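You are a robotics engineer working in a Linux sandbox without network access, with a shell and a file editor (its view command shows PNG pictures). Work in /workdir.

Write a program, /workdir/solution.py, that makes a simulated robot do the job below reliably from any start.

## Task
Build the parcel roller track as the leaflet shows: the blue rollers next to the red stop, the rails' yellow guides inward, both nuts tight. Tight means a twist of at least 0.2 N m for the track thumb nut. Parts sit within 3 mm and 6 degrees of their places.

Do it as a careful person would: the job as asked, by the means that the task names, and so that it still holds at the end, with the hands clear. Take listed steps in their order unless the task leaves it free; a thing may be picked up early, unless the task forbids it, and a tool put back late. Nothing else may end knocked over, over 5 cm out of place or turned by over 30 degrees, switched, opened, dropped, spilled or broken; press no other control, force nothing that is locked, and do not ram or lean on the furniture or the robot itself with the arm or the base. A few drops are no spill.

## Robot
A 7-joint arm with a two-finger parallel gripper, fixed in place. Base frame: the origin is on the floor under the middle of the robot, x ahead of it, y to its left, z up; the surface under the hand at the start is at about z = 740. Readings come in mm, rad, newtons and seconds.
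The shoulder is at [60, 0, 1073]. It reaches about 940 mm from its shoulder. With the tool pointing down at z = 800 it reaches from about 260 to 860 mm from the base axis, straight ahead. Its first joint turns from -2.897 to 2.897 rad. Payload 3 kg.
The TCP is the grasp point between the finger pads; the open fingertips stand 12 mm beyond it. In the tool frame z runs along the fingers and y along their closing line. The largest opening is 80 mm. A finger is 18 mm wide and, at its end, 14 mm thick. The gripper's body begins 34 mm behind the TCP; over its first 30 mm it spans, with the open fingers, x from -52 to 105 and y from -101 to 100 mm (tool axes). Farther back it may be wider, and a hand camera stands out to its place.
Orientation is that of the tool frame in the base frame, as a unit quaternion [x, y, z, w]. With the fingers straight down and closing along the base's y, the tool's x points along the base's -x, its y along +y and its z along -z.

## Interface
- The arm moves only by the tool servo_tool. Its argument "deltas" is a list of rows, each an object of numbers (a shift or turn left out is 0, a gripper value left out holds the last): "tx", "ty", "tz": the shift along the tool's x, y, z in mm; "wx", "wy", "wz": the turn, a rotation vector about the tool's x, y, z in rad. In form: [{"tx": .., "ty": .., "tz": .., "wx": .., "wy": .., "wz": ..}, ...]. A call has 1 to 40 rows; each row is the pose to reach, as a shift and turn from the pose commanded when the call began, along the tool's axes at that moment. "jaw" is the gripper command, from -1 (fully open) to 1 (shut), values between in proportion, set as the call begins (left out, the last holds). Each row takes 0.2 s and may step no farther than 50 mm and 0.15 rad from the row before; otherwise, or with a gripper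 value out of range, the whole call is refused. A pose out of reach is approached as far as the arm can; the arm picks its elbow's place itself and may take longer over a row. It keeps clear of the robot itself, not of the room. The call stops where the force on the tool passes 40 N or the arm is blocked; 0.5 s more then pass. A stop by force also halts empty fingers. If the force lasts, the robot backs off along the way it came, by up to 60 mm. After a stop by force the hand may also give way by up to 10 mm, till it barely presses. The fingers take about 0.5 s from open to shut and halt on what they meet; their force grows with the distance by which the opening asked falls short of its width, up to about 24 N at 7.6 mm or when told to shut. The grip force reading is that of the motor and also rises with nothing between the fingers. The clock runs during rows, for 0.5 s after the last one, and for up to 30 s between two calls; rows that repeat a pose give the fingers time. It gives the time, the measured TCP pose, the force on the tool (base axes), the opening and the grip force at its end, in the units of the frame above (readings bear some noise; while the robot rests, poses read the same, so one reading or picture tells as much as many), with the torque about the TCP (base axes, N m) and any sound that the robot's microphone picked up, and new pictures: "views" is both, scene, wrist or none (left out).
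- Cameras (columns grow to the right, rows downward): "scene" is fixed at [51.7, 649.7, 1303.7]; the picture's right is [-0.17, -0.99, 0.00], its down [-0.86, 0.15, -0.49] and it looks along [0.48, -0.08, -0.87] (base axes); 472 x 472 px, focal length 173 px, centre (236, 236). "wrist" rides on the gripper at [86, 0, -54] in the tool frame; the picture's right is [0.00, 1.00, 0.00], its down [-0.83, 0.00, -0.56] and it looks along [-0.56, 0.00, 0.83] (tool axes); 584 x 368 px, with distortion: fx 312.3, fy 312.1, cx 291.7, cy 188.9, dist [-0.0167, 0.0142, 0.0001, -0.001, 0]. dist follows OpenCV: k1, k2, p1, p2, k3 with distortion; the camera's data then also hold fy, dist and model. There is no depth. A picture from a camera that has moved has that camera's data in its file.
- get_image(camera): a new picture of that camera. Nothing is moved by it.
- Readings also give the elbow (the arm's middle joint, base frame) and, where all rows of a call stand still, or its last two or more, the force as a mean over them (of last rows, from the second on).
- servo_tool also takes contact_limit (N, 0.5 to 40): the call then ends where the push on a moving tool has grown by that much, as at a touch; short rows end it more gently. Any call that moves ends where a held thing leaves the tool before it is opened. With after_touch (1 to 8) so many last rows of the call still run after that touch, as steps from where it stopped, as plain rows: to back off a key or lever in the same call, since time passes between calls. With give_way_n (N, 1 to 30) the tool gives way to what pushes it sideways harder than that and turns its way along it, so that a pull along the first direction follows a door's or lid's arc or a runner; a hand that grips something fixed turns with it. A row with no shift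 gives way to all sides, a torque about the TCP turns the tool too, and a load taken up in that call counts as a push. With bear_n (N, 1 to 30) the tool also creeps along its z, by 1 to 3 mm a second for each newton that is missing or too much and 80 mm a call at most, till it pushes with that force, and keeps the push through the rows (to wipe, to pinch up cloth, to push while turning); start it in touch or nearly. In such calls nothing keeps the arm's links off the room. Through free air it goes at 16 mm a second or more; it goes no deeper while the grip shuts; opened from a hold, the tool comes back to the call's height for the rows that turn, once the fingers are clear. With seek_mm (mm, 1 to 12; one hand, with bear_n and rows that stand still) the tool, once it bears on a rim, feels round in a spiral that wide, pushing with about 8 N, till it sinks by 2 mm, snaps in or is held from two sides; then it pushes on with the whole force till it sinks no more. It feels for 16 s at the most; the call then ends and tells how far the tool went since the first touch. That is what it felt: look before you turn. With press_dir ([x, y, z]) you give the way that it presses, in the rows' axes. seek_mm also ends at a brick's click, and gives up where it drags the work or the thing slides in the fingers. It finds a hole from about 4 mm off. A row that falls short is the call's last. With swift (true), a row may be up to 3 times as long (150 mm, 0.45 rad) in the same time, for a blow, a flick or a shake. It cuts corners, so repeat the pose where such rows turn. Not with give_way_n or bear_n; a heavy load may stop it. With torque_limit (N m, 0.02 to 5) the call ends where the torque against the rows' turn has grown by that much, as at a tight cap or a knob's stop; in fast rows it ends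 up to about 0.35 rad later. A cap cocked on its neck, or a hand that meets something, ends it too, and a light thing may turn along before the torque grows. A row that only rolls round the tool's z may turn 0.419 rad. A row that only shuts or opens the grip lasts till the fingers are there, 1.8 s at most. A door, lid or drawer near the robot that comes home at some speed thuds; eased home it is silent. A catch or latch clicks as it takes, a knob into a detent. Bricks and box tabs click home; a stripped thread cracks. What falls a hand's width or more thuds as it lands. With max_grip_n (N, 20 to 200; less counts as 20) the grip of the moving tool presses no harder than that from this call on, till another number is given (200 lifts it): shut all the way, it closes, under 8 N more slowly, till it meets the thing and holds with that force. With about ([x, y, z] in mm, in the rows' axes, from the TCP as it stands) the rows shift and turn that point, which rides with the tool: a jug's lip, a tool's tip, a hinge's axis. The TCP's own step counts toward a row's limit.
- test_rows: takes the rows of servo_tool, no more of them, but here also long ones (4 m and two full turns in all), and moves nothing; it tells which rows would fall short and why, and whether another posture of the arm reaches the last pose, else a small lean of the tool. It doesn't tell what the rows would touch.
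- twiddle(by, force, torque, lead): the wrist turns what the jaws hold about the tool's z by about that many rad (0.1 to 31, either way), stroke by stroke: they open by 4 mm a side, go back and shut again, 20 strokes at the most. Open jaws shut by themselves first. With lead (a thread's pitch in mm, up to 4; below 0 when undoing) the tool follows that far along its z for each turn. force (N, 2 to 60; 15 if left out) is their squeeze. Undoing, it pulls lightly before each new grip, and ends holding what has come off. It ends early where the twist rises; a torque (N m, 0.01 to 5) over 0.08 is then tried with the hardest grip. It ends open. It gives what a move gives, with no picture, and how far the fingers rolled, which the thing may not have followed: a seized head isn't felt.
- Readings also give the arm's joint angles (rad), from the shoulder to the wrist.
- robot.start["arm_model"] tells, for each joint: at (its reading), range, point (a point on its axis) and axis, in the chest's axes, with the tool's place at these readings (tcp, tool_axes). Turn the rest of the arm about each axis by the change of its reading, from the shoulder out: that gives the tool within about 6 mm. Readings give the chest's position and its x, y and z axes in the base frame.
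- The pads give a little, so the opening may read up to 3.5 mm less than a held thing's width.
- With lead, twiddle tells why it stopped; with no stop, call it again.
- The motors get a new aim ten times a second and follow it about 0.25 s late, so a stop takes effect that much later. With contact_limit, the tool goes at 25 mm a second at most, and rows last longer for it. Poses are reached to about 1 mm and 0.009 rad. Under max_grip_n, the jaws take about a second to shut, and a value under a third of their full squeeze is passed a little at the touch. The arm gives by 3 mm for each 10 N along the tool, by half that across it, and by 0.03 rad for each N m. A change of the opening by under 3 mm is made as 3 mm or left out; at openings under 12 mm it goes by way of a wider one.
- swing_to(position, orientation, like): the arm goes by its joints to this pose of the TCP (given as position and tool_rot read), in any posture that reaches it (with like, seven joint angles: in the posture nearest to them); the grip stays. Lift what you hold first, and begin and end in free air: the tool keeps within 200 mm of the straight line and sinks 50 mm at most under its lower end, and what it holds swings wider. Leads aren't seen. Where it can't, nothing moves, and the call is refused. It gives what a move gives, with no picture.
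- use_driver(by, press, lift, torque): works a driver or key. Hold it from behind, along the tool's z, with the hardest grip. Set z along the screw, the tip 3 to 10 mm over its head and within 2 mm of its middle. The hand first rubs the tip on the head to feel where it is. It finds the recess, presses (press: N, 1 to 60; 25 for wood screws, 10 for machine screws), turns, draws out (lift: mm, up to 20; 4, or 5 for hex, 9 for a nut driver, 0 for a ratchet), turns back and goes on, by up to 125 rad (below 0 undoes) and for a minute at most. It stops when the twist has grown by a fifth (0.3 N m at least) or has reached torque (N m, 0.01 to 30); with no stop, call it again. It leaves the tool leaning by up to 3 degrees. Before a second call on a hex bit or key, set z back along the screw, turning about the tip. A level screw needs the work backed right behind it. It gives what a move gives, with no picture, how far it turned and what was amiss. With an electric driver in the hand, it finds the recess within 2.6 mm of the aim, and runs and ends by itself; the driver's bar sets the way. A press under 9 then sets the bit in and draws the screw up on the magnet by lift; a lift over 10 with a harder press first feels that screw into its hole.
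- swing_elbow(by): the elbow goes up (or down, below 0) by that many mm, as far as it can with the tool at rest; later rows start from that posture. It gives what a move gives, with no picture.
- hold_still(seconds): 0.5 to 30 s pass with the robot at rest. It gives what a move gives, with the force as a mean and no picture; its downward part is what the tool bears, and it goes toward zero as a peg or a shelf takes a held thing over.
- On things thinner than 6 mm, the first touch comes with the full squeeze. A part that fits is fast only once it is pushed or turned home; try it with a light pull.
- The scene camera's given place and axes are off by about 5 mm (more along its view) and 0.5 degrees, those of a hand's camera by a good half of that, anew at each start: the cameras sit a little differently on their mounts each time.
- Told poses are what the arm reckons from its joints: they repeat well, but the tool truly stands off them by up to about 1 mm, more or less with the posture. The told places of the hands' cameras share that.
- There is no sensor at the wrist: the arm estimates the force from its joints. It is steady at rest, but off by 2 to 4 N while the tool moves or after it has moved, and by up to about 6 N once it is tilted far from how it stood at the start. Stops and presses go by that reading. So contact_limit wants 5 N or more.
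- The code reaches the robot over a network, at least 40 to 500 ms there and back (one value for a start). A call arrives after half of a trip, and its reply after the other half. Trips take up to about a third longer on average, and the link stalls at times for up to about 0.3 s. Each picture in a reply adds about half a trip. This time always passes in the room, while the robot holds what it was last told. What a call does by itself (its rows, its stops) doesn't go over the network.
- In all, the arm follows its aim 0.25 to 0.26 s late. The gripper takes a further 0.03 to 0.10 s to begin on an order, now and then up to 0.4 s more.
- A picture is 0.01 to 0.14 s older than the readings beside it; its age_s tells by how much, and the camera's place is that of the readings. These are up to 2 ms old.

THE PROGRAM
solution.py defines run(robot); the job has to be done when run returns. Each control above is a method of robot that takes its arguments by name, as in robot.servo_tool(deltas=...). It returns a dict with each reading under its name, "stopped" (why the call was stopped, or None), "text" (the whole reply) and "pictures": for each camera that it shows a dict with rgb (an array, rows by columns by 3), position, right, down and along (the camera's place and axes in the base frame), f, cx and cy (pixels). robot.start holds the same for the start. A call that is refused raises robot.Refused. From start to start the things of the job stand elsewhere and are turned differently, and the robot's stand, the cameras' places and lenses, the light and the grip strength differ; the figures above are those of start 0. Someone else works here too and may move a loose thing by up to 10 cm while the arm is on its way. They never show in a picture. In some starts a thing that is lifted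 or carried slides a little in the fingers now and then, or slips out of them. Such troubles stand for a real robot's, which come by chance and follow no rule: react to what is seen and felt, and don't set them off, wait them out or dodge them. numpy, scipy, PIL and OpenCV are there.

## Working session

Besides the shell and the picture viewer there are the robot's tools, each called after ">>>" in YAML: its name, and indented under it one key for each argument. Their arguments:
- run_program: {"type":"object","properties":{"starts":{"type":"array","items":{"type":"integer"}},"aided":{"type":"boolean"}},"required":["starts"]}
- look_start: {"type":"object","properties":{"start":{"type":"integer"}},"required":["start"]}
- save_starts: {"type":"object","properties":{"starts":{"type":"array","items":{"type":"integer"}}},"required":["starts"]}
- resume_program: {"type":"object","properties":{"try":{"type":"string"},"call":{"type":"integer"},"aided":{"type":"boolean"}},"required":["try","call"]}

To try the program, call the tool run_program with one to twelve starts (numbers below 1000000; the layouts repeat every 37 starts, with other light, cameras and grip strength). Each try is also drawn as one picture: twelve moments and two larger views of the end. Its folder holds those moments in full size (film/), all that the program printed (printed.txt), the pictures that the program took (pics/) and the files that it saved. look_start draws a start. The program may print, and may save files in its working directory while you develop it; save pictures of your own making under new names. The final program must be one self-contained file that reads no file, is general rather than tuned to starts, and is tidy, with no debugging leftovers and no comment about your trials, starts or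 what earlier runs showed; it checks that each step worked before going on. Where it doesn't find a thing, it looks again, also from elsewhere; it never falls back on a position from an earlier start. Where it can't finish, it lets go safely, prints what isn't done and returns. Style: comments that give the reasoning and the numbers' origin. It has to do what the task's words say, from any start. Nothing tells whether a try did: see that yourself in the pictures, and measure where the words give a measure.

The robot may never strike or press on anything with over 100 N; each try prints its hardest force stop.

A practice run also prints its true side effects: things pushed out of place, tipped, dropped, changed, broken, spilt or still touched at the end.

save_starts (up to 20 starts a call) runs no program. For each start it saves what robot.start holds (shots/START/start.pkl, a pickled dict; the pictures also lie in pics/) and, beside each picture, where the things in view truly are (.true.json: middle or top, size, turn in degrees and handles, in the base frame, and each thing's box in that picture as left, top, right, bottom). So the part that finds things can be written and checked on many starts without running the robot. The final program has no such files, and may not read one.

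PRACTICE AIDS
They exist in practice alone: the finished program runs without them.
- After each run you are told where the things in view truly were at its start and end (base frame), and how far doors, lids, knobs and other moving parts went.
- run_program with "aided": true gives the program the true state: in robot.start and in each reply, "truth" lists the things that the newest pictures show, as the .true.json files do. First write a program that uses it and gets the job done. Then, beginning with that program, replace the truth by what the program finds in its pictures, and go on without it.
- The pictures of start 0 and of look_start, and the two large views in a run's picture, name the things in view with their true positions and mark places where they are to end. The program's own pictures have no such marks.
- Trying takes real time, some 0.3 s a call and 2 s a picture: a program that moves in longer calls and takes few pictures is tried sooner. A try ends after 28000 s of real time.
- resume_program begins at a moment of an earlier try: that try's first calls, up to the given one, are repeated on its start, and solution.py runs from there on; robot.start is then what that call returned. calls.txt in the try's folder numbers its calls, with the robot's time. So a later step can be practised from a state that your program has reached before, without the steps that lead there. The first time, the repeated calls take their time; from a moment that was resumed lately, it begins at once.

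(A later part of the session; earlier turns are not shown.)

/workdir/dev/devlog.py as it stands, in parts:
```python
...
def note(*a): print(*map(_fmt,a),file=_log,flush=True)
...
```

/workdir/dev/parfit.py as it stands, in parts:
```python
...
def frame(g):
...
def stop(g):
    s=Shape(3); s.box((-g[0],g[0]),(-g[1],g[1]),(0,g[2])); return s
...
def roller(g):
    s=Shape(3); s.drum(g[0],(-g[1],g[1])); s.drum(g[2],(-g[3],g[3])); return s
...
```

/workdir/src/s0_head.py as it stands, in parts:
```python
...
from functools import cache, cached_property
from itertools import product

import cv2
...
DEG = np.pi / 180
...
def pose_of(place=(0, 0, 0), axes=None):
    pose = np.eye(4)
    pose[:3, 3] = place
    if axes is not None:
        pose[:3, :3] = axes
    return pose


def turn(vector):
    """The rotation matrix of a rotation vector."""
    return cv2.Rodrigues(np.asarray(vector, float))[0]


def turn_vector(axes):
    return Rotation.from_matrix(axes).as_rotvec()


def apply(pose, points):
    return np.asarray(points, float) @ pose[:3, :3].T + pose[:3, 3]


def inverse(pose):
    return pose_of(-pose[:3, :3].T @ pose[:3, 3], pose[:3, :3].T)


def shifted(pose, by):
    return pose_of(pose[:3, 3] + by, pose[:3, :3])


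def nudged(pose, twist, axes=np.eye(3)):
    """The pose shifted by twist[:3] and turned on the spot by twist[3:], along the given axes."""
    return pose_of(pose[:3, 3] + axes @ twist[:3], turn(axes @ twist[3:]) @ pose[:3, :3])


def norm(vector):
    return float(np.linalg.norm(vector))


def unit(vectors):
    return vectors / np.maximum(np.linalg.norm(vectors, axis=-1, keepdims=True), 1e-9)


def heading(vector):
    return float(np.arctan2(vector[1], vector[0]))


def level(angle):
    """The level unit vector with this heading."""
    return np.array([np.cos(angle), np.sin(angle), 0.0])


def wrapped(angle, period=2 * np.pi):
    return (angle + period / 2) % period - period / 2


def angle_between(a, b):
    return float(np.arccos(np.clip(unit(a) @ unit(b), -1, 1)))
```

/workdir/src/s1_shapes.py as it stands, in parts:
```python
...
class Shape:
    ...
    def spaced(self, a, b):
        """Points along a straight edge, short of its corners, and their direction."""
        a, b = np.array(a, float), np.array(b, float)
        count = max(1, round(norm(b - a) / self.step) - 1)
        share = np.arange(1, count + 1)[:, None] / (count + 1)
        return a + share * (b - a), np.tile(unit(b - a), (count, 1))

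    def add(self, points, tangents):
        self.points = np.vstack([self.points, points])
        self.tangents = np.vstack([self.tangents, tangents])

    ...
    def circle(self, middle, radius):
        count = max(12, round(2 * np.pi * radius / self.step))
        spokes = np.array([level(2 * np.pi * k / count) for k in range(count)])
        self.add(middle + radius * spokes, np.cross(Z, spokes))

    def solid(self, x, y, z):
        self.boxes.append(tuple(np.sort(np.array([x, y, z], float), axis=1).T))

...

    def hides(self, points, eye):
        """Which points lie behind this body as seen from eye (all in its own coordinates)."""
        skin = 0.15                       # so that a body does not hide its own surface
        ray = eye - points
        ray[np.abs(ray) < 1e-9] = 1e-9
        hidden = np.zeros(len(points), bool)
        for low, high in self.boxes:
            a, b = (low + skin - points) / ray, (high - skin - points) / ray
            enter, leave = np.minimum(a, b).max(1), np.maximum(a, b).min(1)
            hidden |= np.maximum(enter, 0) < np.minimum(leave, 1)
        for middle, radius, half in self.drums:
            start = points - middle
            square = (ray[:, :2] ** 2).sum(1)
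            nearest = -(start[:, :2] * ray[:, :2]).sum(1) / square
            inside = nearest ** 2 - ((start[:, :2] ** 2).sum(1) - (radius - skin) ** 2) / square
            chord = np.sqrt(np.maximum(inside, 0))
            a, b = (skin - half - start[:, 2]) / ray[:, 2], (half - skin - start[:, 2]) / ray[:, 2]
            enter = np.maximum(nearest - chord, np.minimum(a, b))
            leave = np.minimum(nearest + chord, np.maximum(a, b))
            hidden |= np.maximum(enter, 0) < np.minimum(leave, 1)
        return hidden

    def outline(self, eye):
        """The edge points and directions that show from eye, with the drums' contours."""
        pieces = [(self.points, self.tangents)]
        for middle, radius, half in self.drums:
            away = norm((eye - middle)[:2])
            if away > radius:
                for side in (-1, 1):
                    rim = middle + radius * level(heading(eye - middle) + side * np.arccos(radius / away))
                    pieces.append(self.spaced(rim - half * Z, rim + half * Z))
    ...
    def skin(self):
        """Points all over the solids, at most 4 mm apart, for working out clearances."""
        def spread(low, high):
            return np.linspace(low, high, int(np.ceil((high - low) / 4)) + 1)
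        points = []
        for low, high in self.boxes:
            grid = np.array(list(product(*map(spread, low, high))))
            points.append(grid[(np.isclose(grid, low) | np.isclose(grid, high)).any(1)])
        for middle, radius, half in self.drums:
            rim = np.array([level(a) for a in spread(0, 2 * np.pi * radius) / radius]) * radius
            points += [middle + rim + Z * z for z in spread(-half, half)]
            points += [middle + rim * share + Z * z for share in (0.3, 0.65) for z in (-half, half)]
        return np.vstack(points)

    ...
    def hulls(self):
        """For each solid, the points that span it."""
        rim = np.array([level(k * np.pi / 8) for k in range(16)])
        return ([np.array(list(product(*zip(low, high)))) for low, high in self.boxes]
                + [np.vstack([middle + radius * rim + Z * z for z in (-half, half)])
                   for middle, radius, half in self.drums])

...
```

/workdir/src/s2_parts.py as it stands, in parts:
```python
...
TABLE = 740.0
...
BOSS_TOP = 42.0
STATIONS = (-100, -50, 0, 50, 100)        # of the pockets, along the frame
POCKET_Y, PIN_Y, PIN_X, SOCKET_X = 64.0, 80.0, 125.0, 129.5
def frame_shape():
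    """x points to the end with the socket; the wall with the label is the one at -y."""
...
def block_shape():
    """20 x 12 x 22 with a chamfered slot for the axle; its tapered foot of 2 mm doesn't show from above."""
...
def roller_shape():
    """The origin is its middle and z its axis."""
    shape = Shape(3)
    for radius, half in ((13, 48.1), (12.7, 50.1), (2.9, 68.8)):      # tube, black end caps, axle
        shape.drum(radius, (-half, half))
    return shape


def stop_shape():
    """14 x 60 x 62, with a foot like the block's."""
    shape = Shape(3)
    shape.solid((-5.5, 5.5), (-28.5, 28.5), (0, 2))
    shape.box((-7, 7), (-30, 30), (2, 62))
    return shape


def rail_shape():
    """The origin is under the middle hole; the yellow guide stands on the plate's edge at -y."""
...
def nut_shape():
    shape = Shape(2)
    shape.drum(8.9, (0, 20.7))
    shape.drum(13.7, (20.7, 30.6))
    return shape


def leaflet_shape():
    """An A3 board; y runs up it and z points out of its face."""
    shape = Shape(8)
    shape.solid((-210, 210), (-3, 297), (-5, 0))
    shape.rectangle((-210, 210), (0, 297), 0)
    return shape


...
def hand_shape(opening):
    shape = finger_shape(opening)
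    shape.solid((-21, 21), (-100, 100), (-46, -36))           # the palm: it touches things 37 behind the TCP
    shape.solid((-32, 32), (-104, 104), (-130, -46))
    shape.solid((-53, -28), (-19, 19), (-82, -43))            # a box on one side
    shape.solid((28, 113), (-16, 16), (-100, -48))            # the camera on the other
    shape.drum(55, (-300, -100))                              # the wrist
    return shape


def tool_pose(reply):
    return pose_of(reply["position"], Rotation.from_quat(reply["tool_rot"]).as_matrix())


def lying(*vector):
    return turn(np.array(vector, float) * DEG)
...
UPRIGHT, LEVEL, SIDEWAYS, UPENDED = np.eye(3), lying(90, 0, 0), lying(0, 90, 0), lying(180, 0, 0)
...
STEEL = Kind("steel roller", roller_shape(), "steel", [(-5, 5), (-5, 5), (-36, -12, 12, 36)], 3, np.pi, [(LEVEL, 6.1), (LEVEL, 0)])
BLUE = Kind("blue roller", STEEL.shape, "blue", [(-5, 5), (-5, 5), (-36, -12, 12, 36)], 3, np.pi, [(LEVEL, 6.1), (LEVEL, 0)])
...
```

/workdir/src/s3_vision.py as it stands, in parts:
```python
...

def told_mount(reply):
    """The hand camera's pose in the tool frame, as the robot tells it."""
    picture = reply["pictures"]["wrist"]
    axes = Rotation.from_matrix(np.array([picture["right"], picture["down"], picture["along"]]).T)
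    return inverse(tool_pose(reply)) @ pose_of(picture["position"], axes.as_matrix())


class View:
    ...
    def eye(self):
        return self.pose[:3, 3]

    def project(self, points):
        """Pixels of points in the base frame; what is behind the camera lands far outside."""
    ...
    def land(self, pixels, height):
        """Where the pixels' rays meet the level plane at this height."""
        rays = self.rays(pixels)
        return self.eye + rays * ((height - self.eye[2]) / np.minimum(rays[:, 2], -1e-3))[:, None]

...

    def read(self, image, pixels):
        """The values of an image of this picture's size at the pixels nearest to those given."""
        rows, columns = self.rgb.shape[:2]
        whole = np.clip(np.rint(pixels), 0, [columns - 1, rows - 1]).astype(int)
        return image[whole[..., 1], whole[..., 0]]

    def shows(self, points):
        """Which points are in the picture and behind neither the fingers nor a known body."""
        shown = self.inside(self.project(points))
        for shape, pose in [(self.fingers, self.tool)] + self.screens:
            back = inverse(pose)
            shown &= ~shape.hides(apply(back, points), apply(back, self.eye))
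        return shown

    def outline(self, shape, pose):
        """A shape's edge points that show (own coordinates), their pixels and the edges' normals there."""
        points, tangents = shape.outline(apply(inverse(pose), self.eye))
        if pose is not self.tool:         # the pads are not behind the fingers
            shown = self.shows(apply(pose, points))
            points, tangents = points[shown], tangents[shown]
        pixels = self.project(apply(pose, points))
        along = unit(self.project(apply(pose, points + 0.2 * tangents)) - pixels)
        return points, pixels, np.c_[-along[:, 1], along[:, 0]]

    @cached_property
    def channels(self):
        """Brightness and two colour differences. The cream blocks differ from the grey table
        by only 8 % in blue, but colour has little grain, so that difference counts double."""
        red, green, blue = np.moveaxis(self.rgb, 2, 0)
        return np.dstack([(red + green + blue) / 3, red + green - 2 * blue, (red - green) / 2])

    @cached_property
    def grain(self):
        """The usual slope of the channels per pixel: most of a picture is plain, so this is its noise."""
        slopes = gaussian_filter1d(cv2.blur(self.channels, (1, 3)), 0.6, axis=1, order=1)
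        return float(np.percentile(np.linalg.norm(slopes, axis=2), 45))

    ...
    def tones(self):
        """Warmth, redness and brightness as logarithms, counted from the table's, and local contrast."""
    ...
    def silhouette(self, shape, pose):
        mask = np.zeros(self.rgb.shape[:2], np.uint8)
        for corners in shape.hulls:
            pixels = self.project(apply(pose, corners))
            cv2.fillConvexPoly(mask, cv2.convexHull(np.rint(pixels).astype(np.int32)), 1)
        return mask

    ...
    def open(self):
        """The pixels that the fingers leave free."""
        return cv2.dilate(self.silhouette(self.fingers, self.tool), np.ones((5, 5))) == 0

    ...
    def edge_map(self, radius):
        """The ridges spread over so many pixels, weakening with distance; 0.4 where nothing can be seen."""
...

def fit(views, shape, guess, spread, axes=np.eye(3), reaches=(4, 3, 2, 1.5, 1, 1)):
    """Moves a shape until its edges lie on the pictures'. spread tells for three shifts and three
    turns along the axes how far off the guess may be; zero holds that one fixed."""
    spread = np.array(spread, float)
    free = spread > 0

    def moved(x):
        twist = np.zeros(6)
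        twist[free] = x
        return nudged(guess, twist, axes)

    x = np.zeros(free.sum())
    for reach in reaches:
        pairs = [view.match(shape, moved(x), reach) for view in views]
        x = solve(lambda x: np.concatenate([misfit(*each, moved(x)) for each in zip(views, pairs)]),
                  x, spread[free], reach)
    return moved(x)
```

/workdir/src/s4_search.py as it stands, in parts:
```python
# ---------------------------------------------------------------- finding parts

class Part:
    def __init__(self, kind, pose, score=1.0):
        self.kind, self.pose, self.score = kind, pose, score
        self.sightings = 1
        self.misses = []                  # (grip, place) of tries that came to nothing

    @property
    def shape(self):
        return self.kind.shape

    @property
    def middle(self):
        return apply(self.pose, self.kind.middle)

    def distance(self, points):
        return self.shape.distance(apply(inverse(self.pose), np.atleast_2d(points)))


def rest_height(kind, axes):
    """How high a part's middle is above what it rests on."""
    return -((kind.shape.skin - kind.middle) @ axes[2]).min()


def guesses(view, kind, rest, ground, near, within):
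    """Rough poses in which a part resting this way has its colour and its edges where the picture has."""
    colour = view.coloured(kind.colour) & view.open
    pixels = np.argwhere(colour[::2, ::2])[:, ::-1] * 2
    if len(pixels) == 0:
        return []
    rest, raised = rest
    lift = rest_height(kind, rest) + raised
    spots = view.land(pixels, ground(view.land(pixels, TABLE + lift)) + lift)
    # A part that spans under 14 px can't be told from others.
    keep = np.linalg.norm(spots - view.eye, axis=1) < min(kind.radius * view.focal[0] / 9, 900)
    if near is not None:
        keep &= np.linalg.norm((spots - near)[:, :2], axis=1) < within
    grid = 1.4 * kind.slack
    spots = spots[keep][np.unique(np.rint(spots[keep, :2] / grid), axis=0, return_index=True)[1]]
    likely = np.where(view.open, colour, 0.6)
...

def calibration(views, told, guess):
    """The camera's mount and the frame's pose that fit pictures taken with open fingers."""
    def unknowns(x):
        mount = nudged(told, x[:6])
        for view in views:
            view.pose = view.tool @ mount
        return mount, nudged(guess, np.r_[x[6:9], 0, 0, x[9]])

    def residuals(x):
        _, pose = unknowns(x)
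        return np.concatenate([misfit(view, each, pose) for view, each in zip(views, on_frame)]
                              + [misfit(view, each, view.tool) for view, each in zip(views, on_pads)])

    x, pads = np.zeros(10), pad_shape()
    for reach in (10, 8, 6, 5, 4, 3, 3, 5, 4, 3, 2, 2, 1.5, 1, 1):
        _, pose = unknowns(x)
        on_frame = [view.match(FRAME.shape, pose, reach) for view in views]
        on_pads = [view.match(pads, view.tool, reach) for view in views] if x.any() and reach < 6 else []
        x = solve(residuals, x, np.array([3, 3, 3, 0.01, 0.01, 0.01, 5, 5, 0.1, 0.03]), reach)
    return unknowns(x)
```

View /workdir/tmp/m.png

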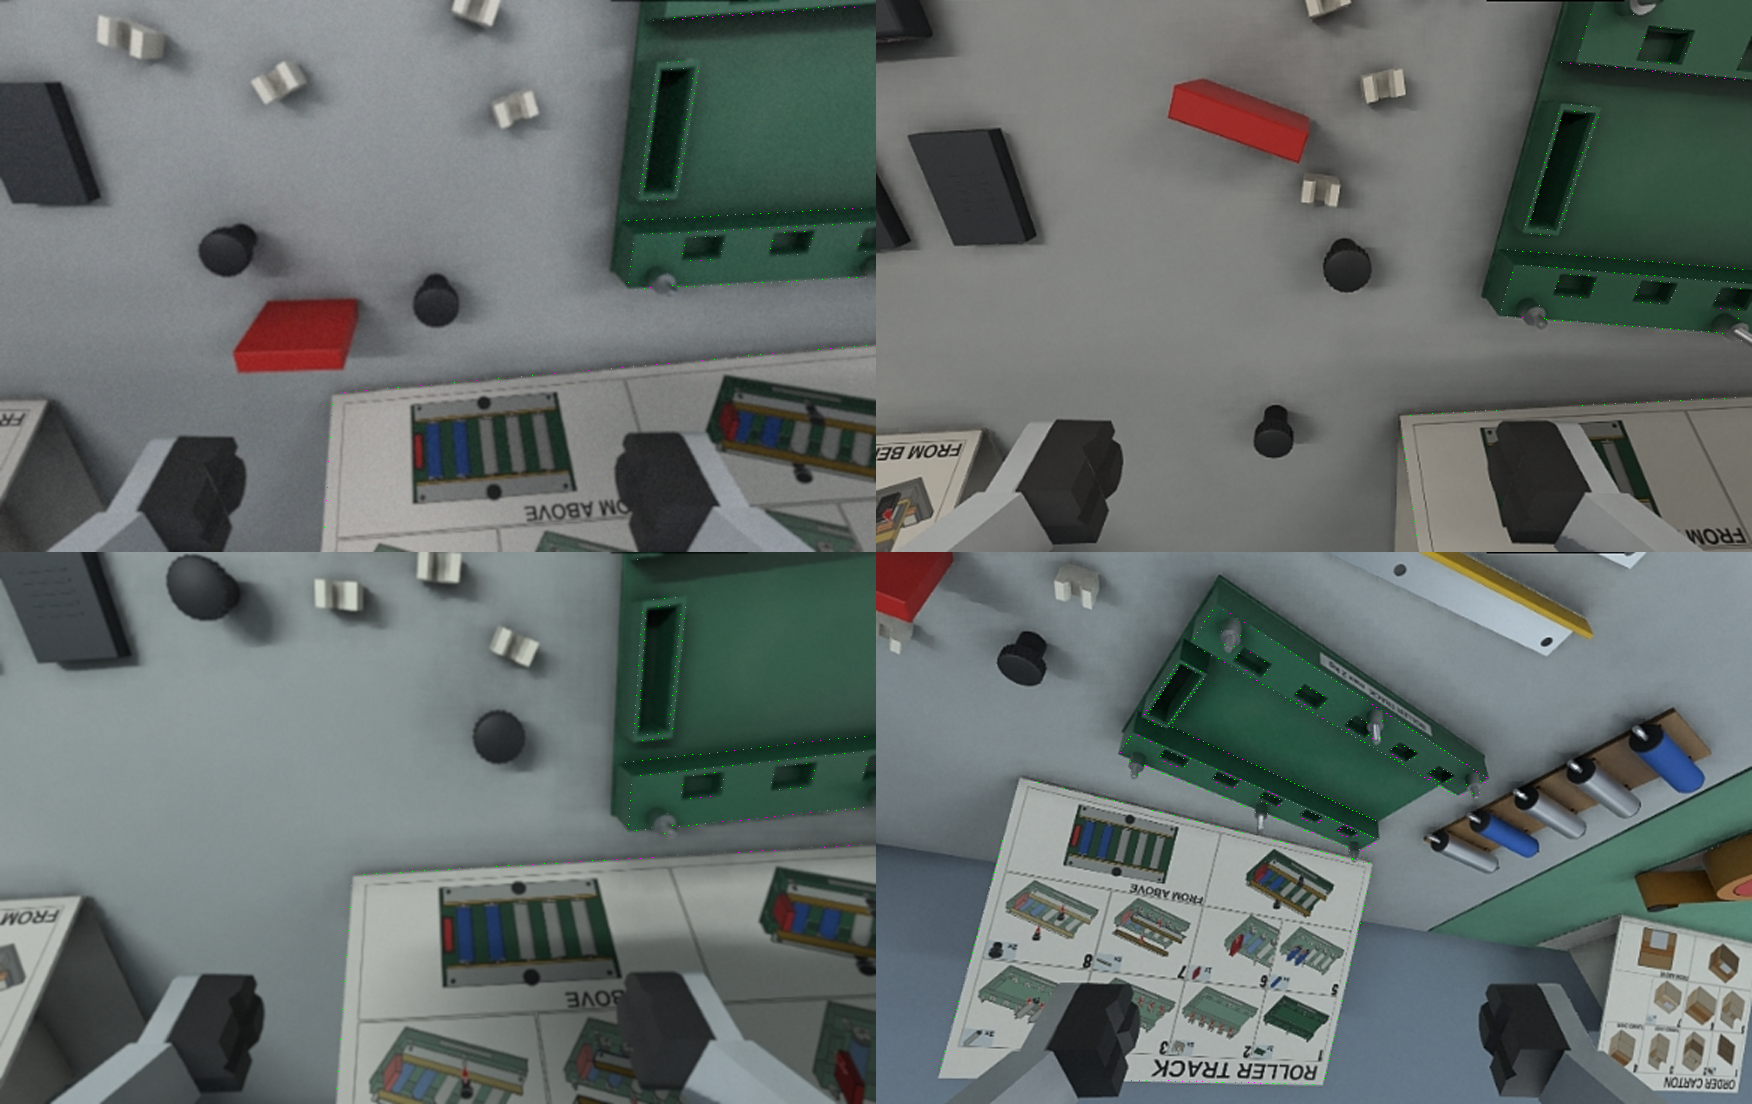

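```bash
cd /workdir; mkdir -p old && cp -r src old/src_017 && python - <<'E'
import re
def sub(f,a,b,n=1):
    s=open(f).read(); assert a in s,(f,a); open(f,'w').write(s.replace(a,b,n))
# --- head
sub('src/s0_head.py','from itertools import product\n','from heapq import heappop, heappush\nfrom itertools import count, permutations, product\n')
# --- shapes: quicker hiding
s=open('src/s1_shapes.py').read()
a=s.index('    def hides('); b=s.index('    def outline(')
s=s[:a]+'''    def hides(self, points, eye):
        """Which points lie behind this body as seen from eye (all in its own coordinates)."""
        def through(low, high):
            a, b = (low - points) / ray, (high - points) / ray
            return np.maximum(np.minimum(a, b).max(1), 0) < np.minimum(np.maximum(a, b).min(1), 1)

        skin = 0.15                       # so that a body does not hide its own surface
        ray = eye - points
        ray[np.abs(ray) < 1e-9] = 1e-9
        close = through(self.corners.min(0), self.corners.max(0))
        if not close.any():
            return close
        points, ray = points[close], ray[close]
        hidden = np.zeros(len(points), bool)
        for low, high in self.boxes:
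            hidden |= through(low + skin, high - skin)
        for middle, radius, half in self.drums:
            start = points - middle
            square = (ray[:, :2] ** 2).sum(1)
            nearest = -(start[:, :2] * ray[:, :2]).sum(1) / square
            inside = nearest ** 2 - ((start[:, :2] ** 2).sum(1) - (radius - skin) ** 2) / square
            chord = np.sqrt(np.maximum(inside, 0))
            a, b = (skin - half - start[:, 2]) / ray[:, 2], (half - skin - start[:, 2]) / ray[:, 2]
            enter = np.maximum(nearest - chord, np.minimum(a, b))
            leave = np.minimum(nearest + chord, np.maximum(a, b))
            hidden |= np.maximum(enter, 0) < np.minimum(leave, 1)
        close[close] = hidden
        return close

'''+s[b:]
s=s.replace('''    def distance(self, points):''','''    @cached_property
    def corners(self):
        return np.vstack(self.hulls)

    def distance(self, points):''')
s=s.replace('count = max(1, round(norm(b - a) / self.step) - 1)\n        share = np.arange(1, count + 1)[:, None] / (count + 1)\n        return a + share * (b - a), np.tile(unit(b - a), (count, 1))','number = max(1, round(norm(b - a) / self.step) - 1)\n        share = np.arange(1, number + 1)[:, None] / (number + 1)\n        return a + share * (b - a), np.tile(unit(b - a), (number, 1))')
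s=s.replace('''        count = max(12, round(2 * np.pi * radius / self.step))
        spokes = np.array([level(2 * np.pi * k / count) for k in range(count)])''','''        spokes = level(all_round(max(12, round(2 * np.pi * radius / self.step))))''')
s=s.replace("rim = np.array([level(a) for a in spread(0, 2 * np.pi * radius) / radius]) * radius","rim = level(spread(0, 2 * np.pi * radius) / radius) * radius")
s=s.replace("rim = np.array([level(k * np.pi / 8) for k in range(16)])","rim = level(all_round(16))")
open('src/s1_shapes.py','w').write(s)
sub('src/s0_head.py','''    """The level unit vector with this heading."""
    return np.array([np.cos(angle), np.sin(angle), 0.0])
''','''    """The level unit vector with this heading, or one for each of many."""
    return np.array([np.cos(angle), np.sin(angle), 0 * angle]).T


def all_round(number):
    """So many evenly spaced headings."""
    return 2 * np.pi * np.arange(number) / number
''')
# --- kinds
s=open('src/s2_parts.py').read()
s=s.replace("shape.solid((28, 113), (-16, 16), (-100, -48))            #","shape.solid((28, 111), (-20, 20), (-100, -45))            #")
s=s[:s.index('def tool_pose(reply)')]+'''UPRIGHT = np.eye(3)
LEVEL = turn(X * 90 * DEG)                # a part's z lies level and its y points up


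class Kind:
    """What all parts of one sort have in common."""

    def __init__(self, name, shape, colour, core, slack, period, axis=Z, stance=UPRIGHT, raised=0.0):
        self.name, self.shape, self.colour = name, shape, colour
        self.core = np.array(list(product(*core)), float)   # inner points: they bear its colour in any view
        self.middle = self.core.mean(0)
        self.radius = np.linalg.norm(shape.skin - self.middle, axis=1).max()
        self.slack = slack                # how finely it is searched for
        self.period = period              # the turn about the upright after which it looks the same
        self.axis = axis                  # the one about which a turn changes its looks the least
        self.stance = stance              # its axes as it is laid out ...
        self.raised = raised              # ... and how far above the table

    def height(self, axes):
        """How high its middle is over its lowest point when it is turned this way."""
        return -((self.shape.corners - self.middle) @ axes[2]).min()

    def pose(self, middle, axes):
        return pose_of(middle - axes @ self.middle, axes)


FRAME = Kind("frame", frame_shape(), "green", [(-110, -75, -25, 25, 75, 110), (-62, 0, 62), (3,)], 6, 2 * np.pi)
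LEAFLET = Kind("leaflet", leaflet_shape(), "paper", [(-195, -10, 10, 195), (15, 55, 95, 135), (-1,)], 8, 2 * np.pi,
               stance=turn(X * 60 * DEG))
BLOCK = Kind("block", block_shape(), "cream", [(-7, 7), (-3, 3), (5, 11, 18)], 1.5, np.pi, axis=Y)
ROLLERS = STEEL, BLUE = [Kind(f"{colour} roller", roller_shape(), colour, [(-5, 5), (-5, 5), (-36, -12, 12, 36)],
                              3, np.pi, stance=LEVEL, raised=6.1)         # they lie on a board
                         for colour in ("steel", "blue")]
STOP = Kind("stop", stop_shape(), "red", [(-3, 3), (-23, 23), (9, 32, 55)], 2.5, np.pi, axis=X)
RAIL = Kind("rail", rail_shape(), "yellow", [range(-120, 121, 30), (-23,), (18,)], 3, 2 * np.pi, axis=X)
NUT = Kind("nut", nut_shape(), "black", [(-4, 4), (-4, 4), (6, 16, 26)], 1.5, 0)


'''
open('src/s2_parts.py','w').write(s)
sub('src/s3_vision.py','def told_mount(reply):','''def tool_pose(reply):
    return pose_of(reply["position"], Rotation.from_quat(reply["tool_rot"]).as_matrix())


def told_mount(reply):''')
s=open('src/s4_search.py').read()
cal=s[s.index('def calibration('):]
open('src/s4_search.py','w').write('''# ---------------------------------------------------------------- finding parts

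class Part:
    def __init__(self, kind, pose, score=1.0):
        self.kind, self.shape, self.pose = kind, kind.shape, pose
        self.score = score                # how well the pictures bore this pose out
        self.misses = []                  # grips with which it could not be taken

    @property
    def middle(self):
        return apply(self.pose, self.kind.middle)

    @property
    def core(self):
        return apply(self.pose, self.kind.core)

    @property
    def skin(self):
        return apply(self.pose, self.shape.skin)

    @property
    def bottom(self):
        return apply(self.pose, self.shape.corners)[:, 2].min()

    def distance(self, points):
        return self.shape.distance(apply(inverse(self.pose), np.atleast_2d(points)))


def edge_scores(view, kind, axes, middles, slack):
    """For a part turned this way at each of many places: how much of its outline has an edge close by."""
    scores = np.zeros(len(middles))
    tiles = np.rint(middles[:, :2] / 80) @ (1, 1000)          # within a tile the same edges show
    for tile in np.unique(tiles):
        places = middles[tiles == tile]
        sample = places.mean(0)
        points, tangents = kind.shape.outline(apply(inverse(kind.pose(sample, axes)), view.eye))
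        points, tangents = (each[::1 + len(each) // 120] @ axes.T for each in (points - kind.middle, tangents))
        along = view.project(sample + points + tangents) - view.project(sample + points)
        bins = np.rint(np.arctan2(along[:, 0], -along[:, 1]) / (np.pi / 8)).astype(int) % 8
        edges = view.edge_map(int(np.ceil(slack * view.focal[0] / norm(sample - view.eye))))
        column, row = view.whole(view.project(places[:, None] + points))
        scores[tiles == tile] = edges[bins, row, column].mean(1)
    return scores


def standing_guesses(view, kind, near, within):
    """Rough poses in which a part, standing as it is laid out, has its colour and its edges where the picture has."""
    colour = view.coloured(kind.colour) & view.open
    pixels = np.argwhere(colour[::2, ::2])[:, ::-1] * 2
    if len(pixels) == 0:
        return []
    spots = view.land(pixels, TABLE + kind.raised + kind.height(kind.stance))
    # A part that spans under 18 px can't be told from others.
    keep = np.linalg.norm(spots - view.eye, axis=1) < min(kind.radius * view.focal[0] / 9, 900)
    if near is not None:
        keep &= np.linalg.norm((spots - near)[:, :2], axis=1) < within
    spots = spots[keep][np.unique(np.rint(spots[keep, :2] / (1.4 * kind.slack)), axis=0, return_index=True)[1]]
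    likely = np.where(view.open, colour, 0.6)
    likely[[0, -1]] = likely[:, [0, -1]] = 0.6
    found = []
    for yaw in np.arange(0, kind.period + 1e-6, 2 * kind.slack / kind.radius):
        axes = turn(Z * yaw) @ kind.stance
        share = view.read(likely, view.project(spots[:, None] + (kind.core - kind.middle) @ axes.T)).mean(1)
        middles = spots[share > 0.76]
        scores = edge_scores(view, kind, axes, middles, kind.slack)
        found += [Part(kind, kind.pose(middle, axes), score) for middle, score in zip(middles, scores) if score > 0.4]
    return found


def carved(views, kind, bodies, points):
    """For each point, how many pictures show the kind's colour there; zero where one of them shows
    another colour, or where known bodies account for all that is seen."""
    coloured, fresh = [], np.zeros(len(points), bool)
    for view in views:
        pixels = view.project(points)
        colour = cv2.dilate(np.uint8(view.coloured(kind.colour) & view.open), np.ones((5, 5)))
        coloured.append((view.read(colour, pixels) > 0) & view.inside(pixels))
        for body in bodies:
            if body.kind is kind:
                colour[cv2.dilate(view.silhouette(body.shape, body.pose), np.ones((7, 7))) > 0] = 0
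        fresh |= coloured[-1] & (view.read(colour, pixels) > 0)
    coloured = np.array(coloured)[:, fresh]
    shown = np.array([view.shows(points[fresh]) for view in views])
    votes = np.zeros(len(points), int)
    votes[fresh] = (shown & coloured).sum(0) * (coloured | ~shown).all(0)
    return votes


def fallen_guesses(views, kind, bodies, near):
    """The same for a part that may lie any way up and on top of others, from pictures of several sides."""
    slack, span = max(kind.slack, 2), kind.radius + 100
    cell = 1.4 * slack
    grid = np.moveaxis(np.mgrid[-span:span:cell, -span:span:cell, cell / 2:100:cell], 0, -1) + (*near[:2], TABLE)
    votes = carved(views, kind, bodies, grid.reshape(-1, 3)).reshape(grid.shape[:3])
    border = int(kind.radius / cell) + 2
    votes = np.pad(votes, border)
    possible, starts = (votes > 0).ravel(), np.flatnonzero(votes > 1)

    def holding(cells, offsets):
        """Those of the cells round which all the offsets may be inside the part."""
        for step in np.rint(offsets / cell).astype(int) @ (np.array(votes.strides) // votes.itemsize):
            cells = cells[possible[cells + step]]
        return cells

    def stepped(reach):
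        """Angles all round, right angles among them, so fine that points this far out miss by the slack at most."""
        return all_round(4 * max(1, round(np.pi * reach / slack / 4)))

    core = kind.core - kind.middle
    spine = np.unique(np.outer(core @ kind.axis, kind.axis), axis=0)
    girth = np.linalg.norm(np.cross(kind.shape.corners - kind.middle, kind.axis), axis=1).max()
    along_x = np.array([np.roll(kind.axis, k) for k in range(3)])     # takes the part's axis to x
    found = []
    for rise in wrapped(stepped(kind.radius)):
        if not -np.pi / 2 * (kind.period != np.pi) - 1e-6 < rise < np.pi / 2 + 1e-6:
            continue                      # what looks the same from both ends need only point upward
        for yaw in stepped(kind.radius * np.cos(rise)):
            aimed = turn(Z * yaw) @ turn(-Y * rise)
            on_spine = holding(starts, spine @ (aimed @ along_x).T)
            for spin in (stepped(girth) if kind.shape.boxes else [0]) if len(on_spine) else []:
                axes = aimed @ turn(X * spin) @ along_x
                cells = np.unravel_index(holding(on_spine, core @ axes.T), votes.shape)
                middles = grid[tuple(np.array(cells) - border)]
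                middles = middles[middles[:, 2] > TABLE + kind.height(axes) - 1.5 * slack]
                if len(middles):
                    scores = np.mean([edge_scores(view, kind, axes, middles, slack) for view in views], axis=0)
                    found += [Part(kind, kind.pose(middles[k], axes), scores[k]) for k in np.argsort(-scores)[:3]]
    return found


def sheen(view, roller):
    """Steel has the table's colour, but its brightness runs in streaks along the tube: this
    is the share of the brightness' variance that lies across it."""
    across = unit(np.cross(roller.pose[:3, 2], view.eye - roller.middle))
    offsets = np.mgrid[-10:11:2, -42:43:6].transpose(1, 2, 0)
    points = roller.middle + offsets @ np.array([across, roller.pose[:3, 2]])
    shown = view.shows(points.reshape(-1, 3)).reshape(points.shape[:2]).all(0)
    bright = view.read(view.tones[..., 2], view.project(points[:, shown]))
    return float(bright.mean(1).var() / (bright.var() + 0.003)) if shown.sum() > 4 else 0.0


def likeness(view, part, new=True):
    """How well the picture bears out a part at this pose, from 0 to 1: its edges are there, and
    its colour fills its silhouette without going on around it. None if too little of it would show."""
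    # A roller's thin black caps and shiny axle blur its edges.
    support, shown = view.support(part.shape, part.pose, 1.4 if part.kind in ROLLERS else 0.8)
    shown /= len(part.shape.outline(apply(inverse(part.pose), view.eye))[0])
    core = part.core[view.shows(part.core)]
    if shown < 0.4 or len(core) == 0:
        return None
    colour = view.coloured(part.kind.colour)
    fill = view.read(colour, view.project(core)).mean()
    body = view.silhouette(part.shape, part.pose)
    ring = (cv2.dilate(body, np.ones((11, 11))) > cv2.dilate(body, np.ones((5, 5)))) & view.open
    spill = colour[ring].mean() if ring.any() else 0.0
    if part.kind is STEEL:
        fill, spill = fill * sheen(view, part) if new else 1.0, 0.0
    part.info = getattr(part, "info", []) + [(round(support, 2), round(fill, 2), round(spill, 2), round(shown, 2))]  #D
    return support * min(1.0, fill / 0.8) * min(1.0, 1.2 - spill) * min(1.0, 0.5 + 0.6 * shown)


def refined(views, part, slack, new=True):
    """The part fitted to the pictures, from a pose within about slack of the true one.
    One picture alone doesn't tell height or tilt, so then these stay as they are."""
    kind, tilt = part.kind, slack / part.kind.radius
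    if len(views) == 1:
        spread = (slack, slack, 0, 0, 0, tilt)
    else:
        spread = (slack, slack, slack, tilt, tilt, tilt)
    reach = slack * views[0].focal[0] / norm(part.middle - views[0].eye)
    reaches = [max(1.0, reach * share) for share in (1.3, 1, 0.7, 0.5, 0.3, 0.2)]
    better = Part(kind, fit(views, kind.shape, part.pose, spread, kind.middle, reaches=reaches))
    scores = [score for score in (likeness(view, better, new) for view in views) if score is not None]
    better.score = np.mean(scores) if 2 * len(scores) > len(views) else 0.0
    return better


def confirmed(views, rough, enough):
    """Fits the likeliest of the rough guesses; returns those that hold, the surest first."""
    if not rough:
        return []
    kind = rough[0].kind
    rough = sorted(rough, key=lambda part: -part.score)
    marks = np.array([apply(part.pose, [kind.middle, kind.core[0], kind.shape.corners[-1]]) for part in rough])
    waiting, tried = np.ones(len(rough), bool), []
    while waiting.any() and len(tried) < 40:
        k = waiting.argmax()
        tried.append(refined(views, rough[k], kind.slack + len(views) // 2))
        tried[-1].rough = rough[k].score, len(tried)  #D
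        waiting &= np.linalg.norm(marks - marks[k], axis=2).max(1) > 3 * kind.slack
        if tried[-1].score > 0.8 and len(views) == 1:
            waiting &= tried[-1].distance(marks[:, 0]) > 3
    confirmed.tried = tried  #D
    found = []
    for part in sorted(tried, key=lambda part: -part.score):
        if part.score > enough and all(other.distance(part.core).min() > 2 for other in found):
            found.append(part)
    return found


def search(view, kind, near=None, within=0, enough=0.68):
    """The parts of a kind that the picture shows standing as they are laid out."""
    return confirmed([view], standing_guesses(view, kind, near, within), enough)


'''+cal)
sub('src/s3_vision.py','''    def read(self, image, pixels):
        """The values of an image of this picture's size at the pixels nearest to those given."""
        rows, columns = self.rgb.shape[:2]
        whole = np.clip(np.rint(pixels), 0, [columns - 1, rows - 1]).astype(int)
        return image[whole[..., 1], whole[..., 0]]
''','''    def whole(self, pixels):
        """The columns and the rows of the picture's pixels nearest to those given."""
        rows, columns = self.rgb.shape[:2]
        return np.moveaxis(np.clip(np.rint(pixels), 0, [columns - 1, rows - 1]).astype(int), -1, 0)

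    def read(self, image, pixels):
        column, row = self.whole(pixels)
        return image[row, column]
''')
sub('src/s3_vision.py','''def fit(views, shape, guess, spread, axes=np.eye(3), reaches=(4, 3, 2, 1.5, 1, 1)):
    """Moves a shape until its edges lie on the pictures'. spread tells for three shifts and three
    turns along the axes how far off the guess may be; zero holds that one fixed."""''','''def fit(views, shape, guess, spread, pivot, axes=np.eye(3), reaches=(4, 3, 2, 1.5, 1, 1)):
    """Moves a shape until its edges lie on the pictures'. spread tells for three shifts along the axes
    and three turns about a point of the shape how far off the guess may be; zero holds that one fixed."""''')
sub('src/s3_vision.py','        return nudged(guess, twist, axes)\n','        return nudged(guess @ pose_of(pivot), twist, axes) @ pose_of(-pivot)\n')
E
cat > src/s5_arm.py <<'E'
# ---------------------------------------------------------------- the arm

class Trouble(Exception):
    """A step went wrong in a way that another try may mend."""


class Slipped(Trouble):
    """The part is no longer between the fingers."""


DOWN = np.diag([-1.0, 1.0, -1.0])         # fingers down, the camera looking along +x


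def facing(yaw, pitch=0.0):
    """Tool axes with the camera looking along this heading; pitch raises the view."""
    return turn(Z * yaw) @ turn(-Y * pitch) @ DOWN


def backed(tool, by):
    return shifted(tool, -tool[:3, 2] * by)


def lean_of(tool):
    return angle_between(-Z, tool[:3, 2])


def turn_between(a, b):
    return norm(turn_vector(a[:3, :3].T @ b[:3, :3]))


class Arm:
    """Moves the tool through poses in the base frame and keeps the latest readings."""

    def __init__(self, robot):
        self.robot = robot
        self.reply = robot.start
        self.shoulder = np.add(robot.start["chest position"], robot.start["arm_model"]["point"][1])
        self.gripping = 0.0               # the width of what the jaws hold

    @property
    def pose(self):
        return tool_pose(self.reply)

    @property
    def width(self):
        return self.reply["width"]

    def bearing(self, place):
        return heading(place - self.shoulder)

    def split(self, pose):
        """A pose as seven numbers that can be blended: place, lean and yaw. The yaw is counted
        the way the last joint can turn: from 119 degrees right of the arm's bearing to 209 left."""
        lean = unit(np.array([pose[1, 2], -pose[0, 2], 0])) * lean_of(pose)
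        yaw = heading(-turn(-lean) @ pose[:3, 0])
        middle = self.bearing(pose[:3, 3]) + 45 * DEG
        return np.r_[pose[:3, 3], lean, middle + wrapped(yaw - middle)]

    def strain(self, pose):
        """How awkward a pose is for the arm: about 1 for a lean of 15 degrees, infinite out of reach."""
        lean = lean_of(pose)
        # The last joint lies 210 behind the TCP and 88 aside of the wrist, which gets 719 from the shoulder.
        outward = pose[:3, 3] - 210 * pose[:3, 2] - self.shoulder
        stretch = norm(outward - 88 * unit(outward - (outward @ pose[:3, 2]) * pose[:3, 2]))
        if lean > 56 * DEG or stretch > 714:
            return np.inf
        yaw = (self.split(pose)[6] - self.bearing(pose[:3, 3])) / DEG
        # Leaning back toward the robot folds the wrist, which is worse than reaching out.
        folded = max(0, -pose[:3, 2] @ level(self.bearing(pose[:3, 3])))
        return ((lean / (15 * DEG)) ** 2 + (folded / 0.4) ** 2 + (max(0, stretch - 702) / 8) ** 2
                + abs(yaw) / 300 + (max(0, abs(yaw - 45) - 150) / 10) ** 2)

    def between(self, start, goal, stride=45.0, swing=0.12):
        """Poses from start to goal in steps that the servo takes (50 mm and 0.15 rad at most)."""
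        a, b = self.split(start), self.split(goal)
        steps = int(np.ceil(max(norm((b - a)[:3]) / stride, norm((b - a)[3:]) / swing, 1e-3)))
        blends = (a + (b - a) * k / steps for k in range(1, steps + 1))
        return [pose_of(each[:3], turn(each[3:6]) @ facing(each[6])) for each in blends]

    def through(self, goals, *steps):
        return [pose for a, b in zip([self.pose, *goals], goals) for pose in self.between(a, b, *steps)]

    def rows(self, poses):
        back = inverse(self.pose)         # rows count from the commanded pose: the same, unless the tool presses
        steps = [np.r_[step[:3, 3], turn_vector(step[:3, :3])] for step in (back @ pose for pose in poses)]
        return [dict(zip(("tx", "ty", "tz", "wx", "wy", "wz"), map(float, step))) for step in steps]

    def reaches(self, *goals):
        """Asks the robot whether the arm gets through these poses."""
        reply = self.robot.test_rows(deltas=self.rows(self.through(goals, 300, 1.0)))
        note("   test_rows", {k: v for k, v in reply.items() if k != "pictures"})  #D
        return True

    def servo(self, poses, opening=None, **options):
        """One call through these poses. Returns why it was stopped, or None."""
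        if opening is not None:
            options["jaw"] = float(np.clip(1 - opening / 40, -1, 1))
            self.gripping = 0.0
        self.reply = self.robot.servo_tool(deltas=self.rows(poses), **options)
        if self.reply["stopped"] or "reach" in self.reply["text"]: note("   stop:", (self.reply["stopped"] or "")[:70], [l[:120] for l in self.reply["text"].split("\n") if "reach" in l or "sound" in l or "heard" in l])  #D
        if self.width < self.gripping / 2:
            self.gripping = 0.0
            raise Slipped("the part slipped out of the fingers")
        return self.reply["stopped"]

    def go(self, *goals, stride=45.0, picture=False, **options):
        """Straight through the goals. Returns why it was stopped, or None."""
        poses = self.through(goals, stride)
        if picture:                       # the arm lags by 0.25 s and a picture by 0.14 s: let it come to rest
            poses.append(poses[-1])
        while poses:
            # A call takes 40 rows, and a rotation vector under half a turn.
            number = next((k for k, pose in enumerate(poses) if k == 40 or turn_between(self.pose, pose) > 2.8), len(poses))
            now, poses = poses[:number], poses[number:]
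            stopped = self.servo(now, views="wrist" if picture and not poses else "none", **options)
            if stopped:
                return stopped
            if poses:
                if norm((now[-1] - self.pose)[:3, 3]) > 10 or turn_between(now[-1], self.pose) > 0.1:
                    return "the arm fell short of a pose"
                poses[:1] = self.between(self.pose, poses[0], stride)
        return None

    def move(self, *goals, **options):
        """The same through free air, where the tool has to arrive."""
        stopped = self.go(*goals, **options)
        if stopped or norm((goals[-1] - self.pose)[:3, 3]) > 5 or turn_between(goals[-1], self.pose) > 3 * DEG:
            note("   SHORT", goals[-1][:3, 3], (goals[-1] - self.pose)[:3, 3], turn_between(goals[-1], self.pose) / DEG, np.array(self.reply["joint angles"]))  #D
            raise Trouble(stopped or "the arm fell short of a pose")

    def settle(self, goal, tolerance):
        """The joints stick by up to a millimetre; repeat the correction until the tool is this close sideways."""
        for _ in range(8):
            off = (goal - self.pose)[:3, 3]
            if norm(off[:2]) < tolerance and abs(off[2]) < 1.5 and turn_between(goal, self.pose) < tolerance * DEG:
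                return
            self.move(goal)

    def sink(self, height, **options):
        return self.go(shifted(self.pose, Z * (height - self.pose[2, 3])), stride=5, **options)

    def press(self, height):
        """Aims the tool straight down at this height. The arm gives by 0.3 mm a newton, so where
        something is in the way it stays above; returns where, and takes the load off again."""
        stopped = self.sink(height)
        reached = self.pose[2, 3]
        note("  press", reached - height, np.array(self.reply["contact_force"]))  #D
        if reached > height + 0.7 and not stopped:
            self.go(shifted(self.pose, Z * (reached - height)))
        return reached

    def jaws(self, opening):
        self.servo([self.pose], opening=opening)


E
cat > src/s6_grips.py <<'E'
# ---------------------------------------------------------------- grips and seats

class Grip:
    def __init__(self, pose, width, cost):
        self.pose, self.width, self.cost = pose, width, cost      # the tool's pose in the part's coordinates

    @property
    def opening(self):
        """3.5 mm to spare on each side; to under 12 mm the jaws would go by way of a wider opening."""
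        return max(self.width + 7, 13)


def pinches(kind, closing, width, anchors, cost=0.0, top=Z):
    """The grips that close along one axis of a part, coming from all around that axis in steps of
    10 degrees. Each anchor is a point for the pads to cover, how far the tips pass it, and a cost."""
    grips = []
    for (anchor, past, extra), angle, flip in product(anchors, all_round(36), (1, -1)):
        y, z = flip * closing, turn(closing * angle) @ -top
        tool = pose_of(anchor - z * (12 - past), np.c_[np.cross(y, z), y, z])
        if hand_shape(80).distance(apply(inverse(tool), kind.shape.skin[::3])).min() > 4:
            grips.append(Grip(tool, width, cost + extra))
    return grips


@cache
def grips_of(kind):
    if kind is BLOCK:
        # By its top, 8 deep leaves the tips 4 over the wall, and 6 lifts the palm over the stop.
        # The anchors beside the middle are for one that lies, or stands close to something.
        top = [((0, 0, 18), 4, 0), ((0, 0, 19), 3, 0.7)]
        places = [(aside, z, past) for aside in (-1, 0, 1) for z in (18, 12, 6) for past in (4, 2)]
        return (pinches(kind, X, 20, top + [((0, 4 * y, z), past, 3.5 - past / 2) for y, z, past in places])
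                + pinches(kind, Y, 12, top + [((6 * x, 0, z), past, 3.5 - past / 2) for x, z, past in places], cost=1.2)
                + pinches(kind, Z, 22, [((0, y, 11), 4, 0) for y in (-3, 3)], cost=4, top=Y))
    if kind in ROLLERS:                   # 6 past the axis keeps the tips over the socket
        anchors = [((0, 0, z), past, abs(z) / 8 + (6 - past) / 2) for z in (0, -12, 12, -28, 28) for past in (6, 4)]
        return [grip for spin in np.arange(-20, 21, 5) * DEG
                for grip in pinches(kind, level(spin), 26, anchors, top=level(spin + 90 * DEG))
                if grip.pose[1, 2] < -0.5]
    if kind is STOP:                      # 13 deep keeps the tips over the blue roller
        return (pinches(kind, X, 14, [((0, y, z), 6, abs(y) / 10 + (55 - z) / 8) for y in (0, -22, 22) for z in (55, 32, 9)])
                + pinches(kind, Y, 60, [((x, 0, z), 4, (52 - z) / 20) for x in (-2, 2) for z in (52, 32)], cost=1.5)
                + pinches(kind, Z, 62, [((x, y, 31), 4, 0) for x in (-2, 2) for y in (-20, 0, 20)], cost=3, top=X))
    if kind is RAIL:                      # by the guide, just beside the stud, the tips over the rollers
        return pinches(kind, Y, 4, [((x, -23, 16.6), past, (abs(x) - 16) / 10 + (6 - past) / 2)
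                                    for x in (-16, 16, -40, 40) for past in (6, 3)])
    # The nut by its head; one that lies needs the pads nearer to its rim.
    return [grip for spin in all_round(24)[:12] for grip in
            pinches(kind, level(spin), 27, [((0, 0, 26), 4, 0), ((0, 0, 26), 7, 1)])]


@cache
def twins(kind):
    """The turns of a part that leave it as it was."""
    if kind in ROLLERS:
        return [pose_of(axes=turn(Y * flip) @ turn(Z * spin * DEG)) for flip in (0, np.pi) for spin in range(-20, 21, 5)]
    return [pose_of(axes=turn(Z * angle)) for angle in all_round({RAIL: 1, NUT: 24}.get(kind, 2))]


class Seat:
    """Where a part belongs, in the frame's coordinates."""

    def __init__(self, name, kind, place, entry, axes=UPRIGHT):
        self.name, self.kind, self.pose = name, kind, pose_of(place, axes)
        self.entry = entry                # from how far above that it may meet something
        self.thread = 6.4 if kind is NUT else 0.0     # how far above that it rests until it is screwed down
        self.part = None


def leaflet_steps():
    """The seats in the leaflet's order. Within a step the middle comes first: there the choice of grips
    is smallest, and no steel roller has to pass over another. The near rail goes on last, because
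    it would be in the palm's way when the other is taken from beside the frame."""
    walls = (("far", 1), ("near", -1))
    seats = [Seat(f"block at {x} in the {wall} wall", BLOCK, (x, side * POCKET_Y, 20), 10)
             for wall, side in walls for x in sorted(STATIONS, key=abs)]
    seats += [Seat(f"{kind.name} at {x}", kind, (x, 0, 37), 8, LEVEL)
              for kind, stations in ((STEEL, (0, -50, -100)), (BLUE, (50, 100))) for x in stations]
    seats += [Seat("red stop", STOP, (SOCKET_X, 0, 6), 22)]
    seats += [Seat(f"{wall} rail", RAIL, (0, side * PIN_Y, BOSS_TOP), 16, turn(Z * (1 - side) * np.pi / 2))
              for wall, side in walls]
    return seats + [Seat(f"{wall} nut", NUT, (0, side * PIN_Y, BOSS_TOP + 4), 12) for wall, side in walls]


E
```

```text
(no output)
```

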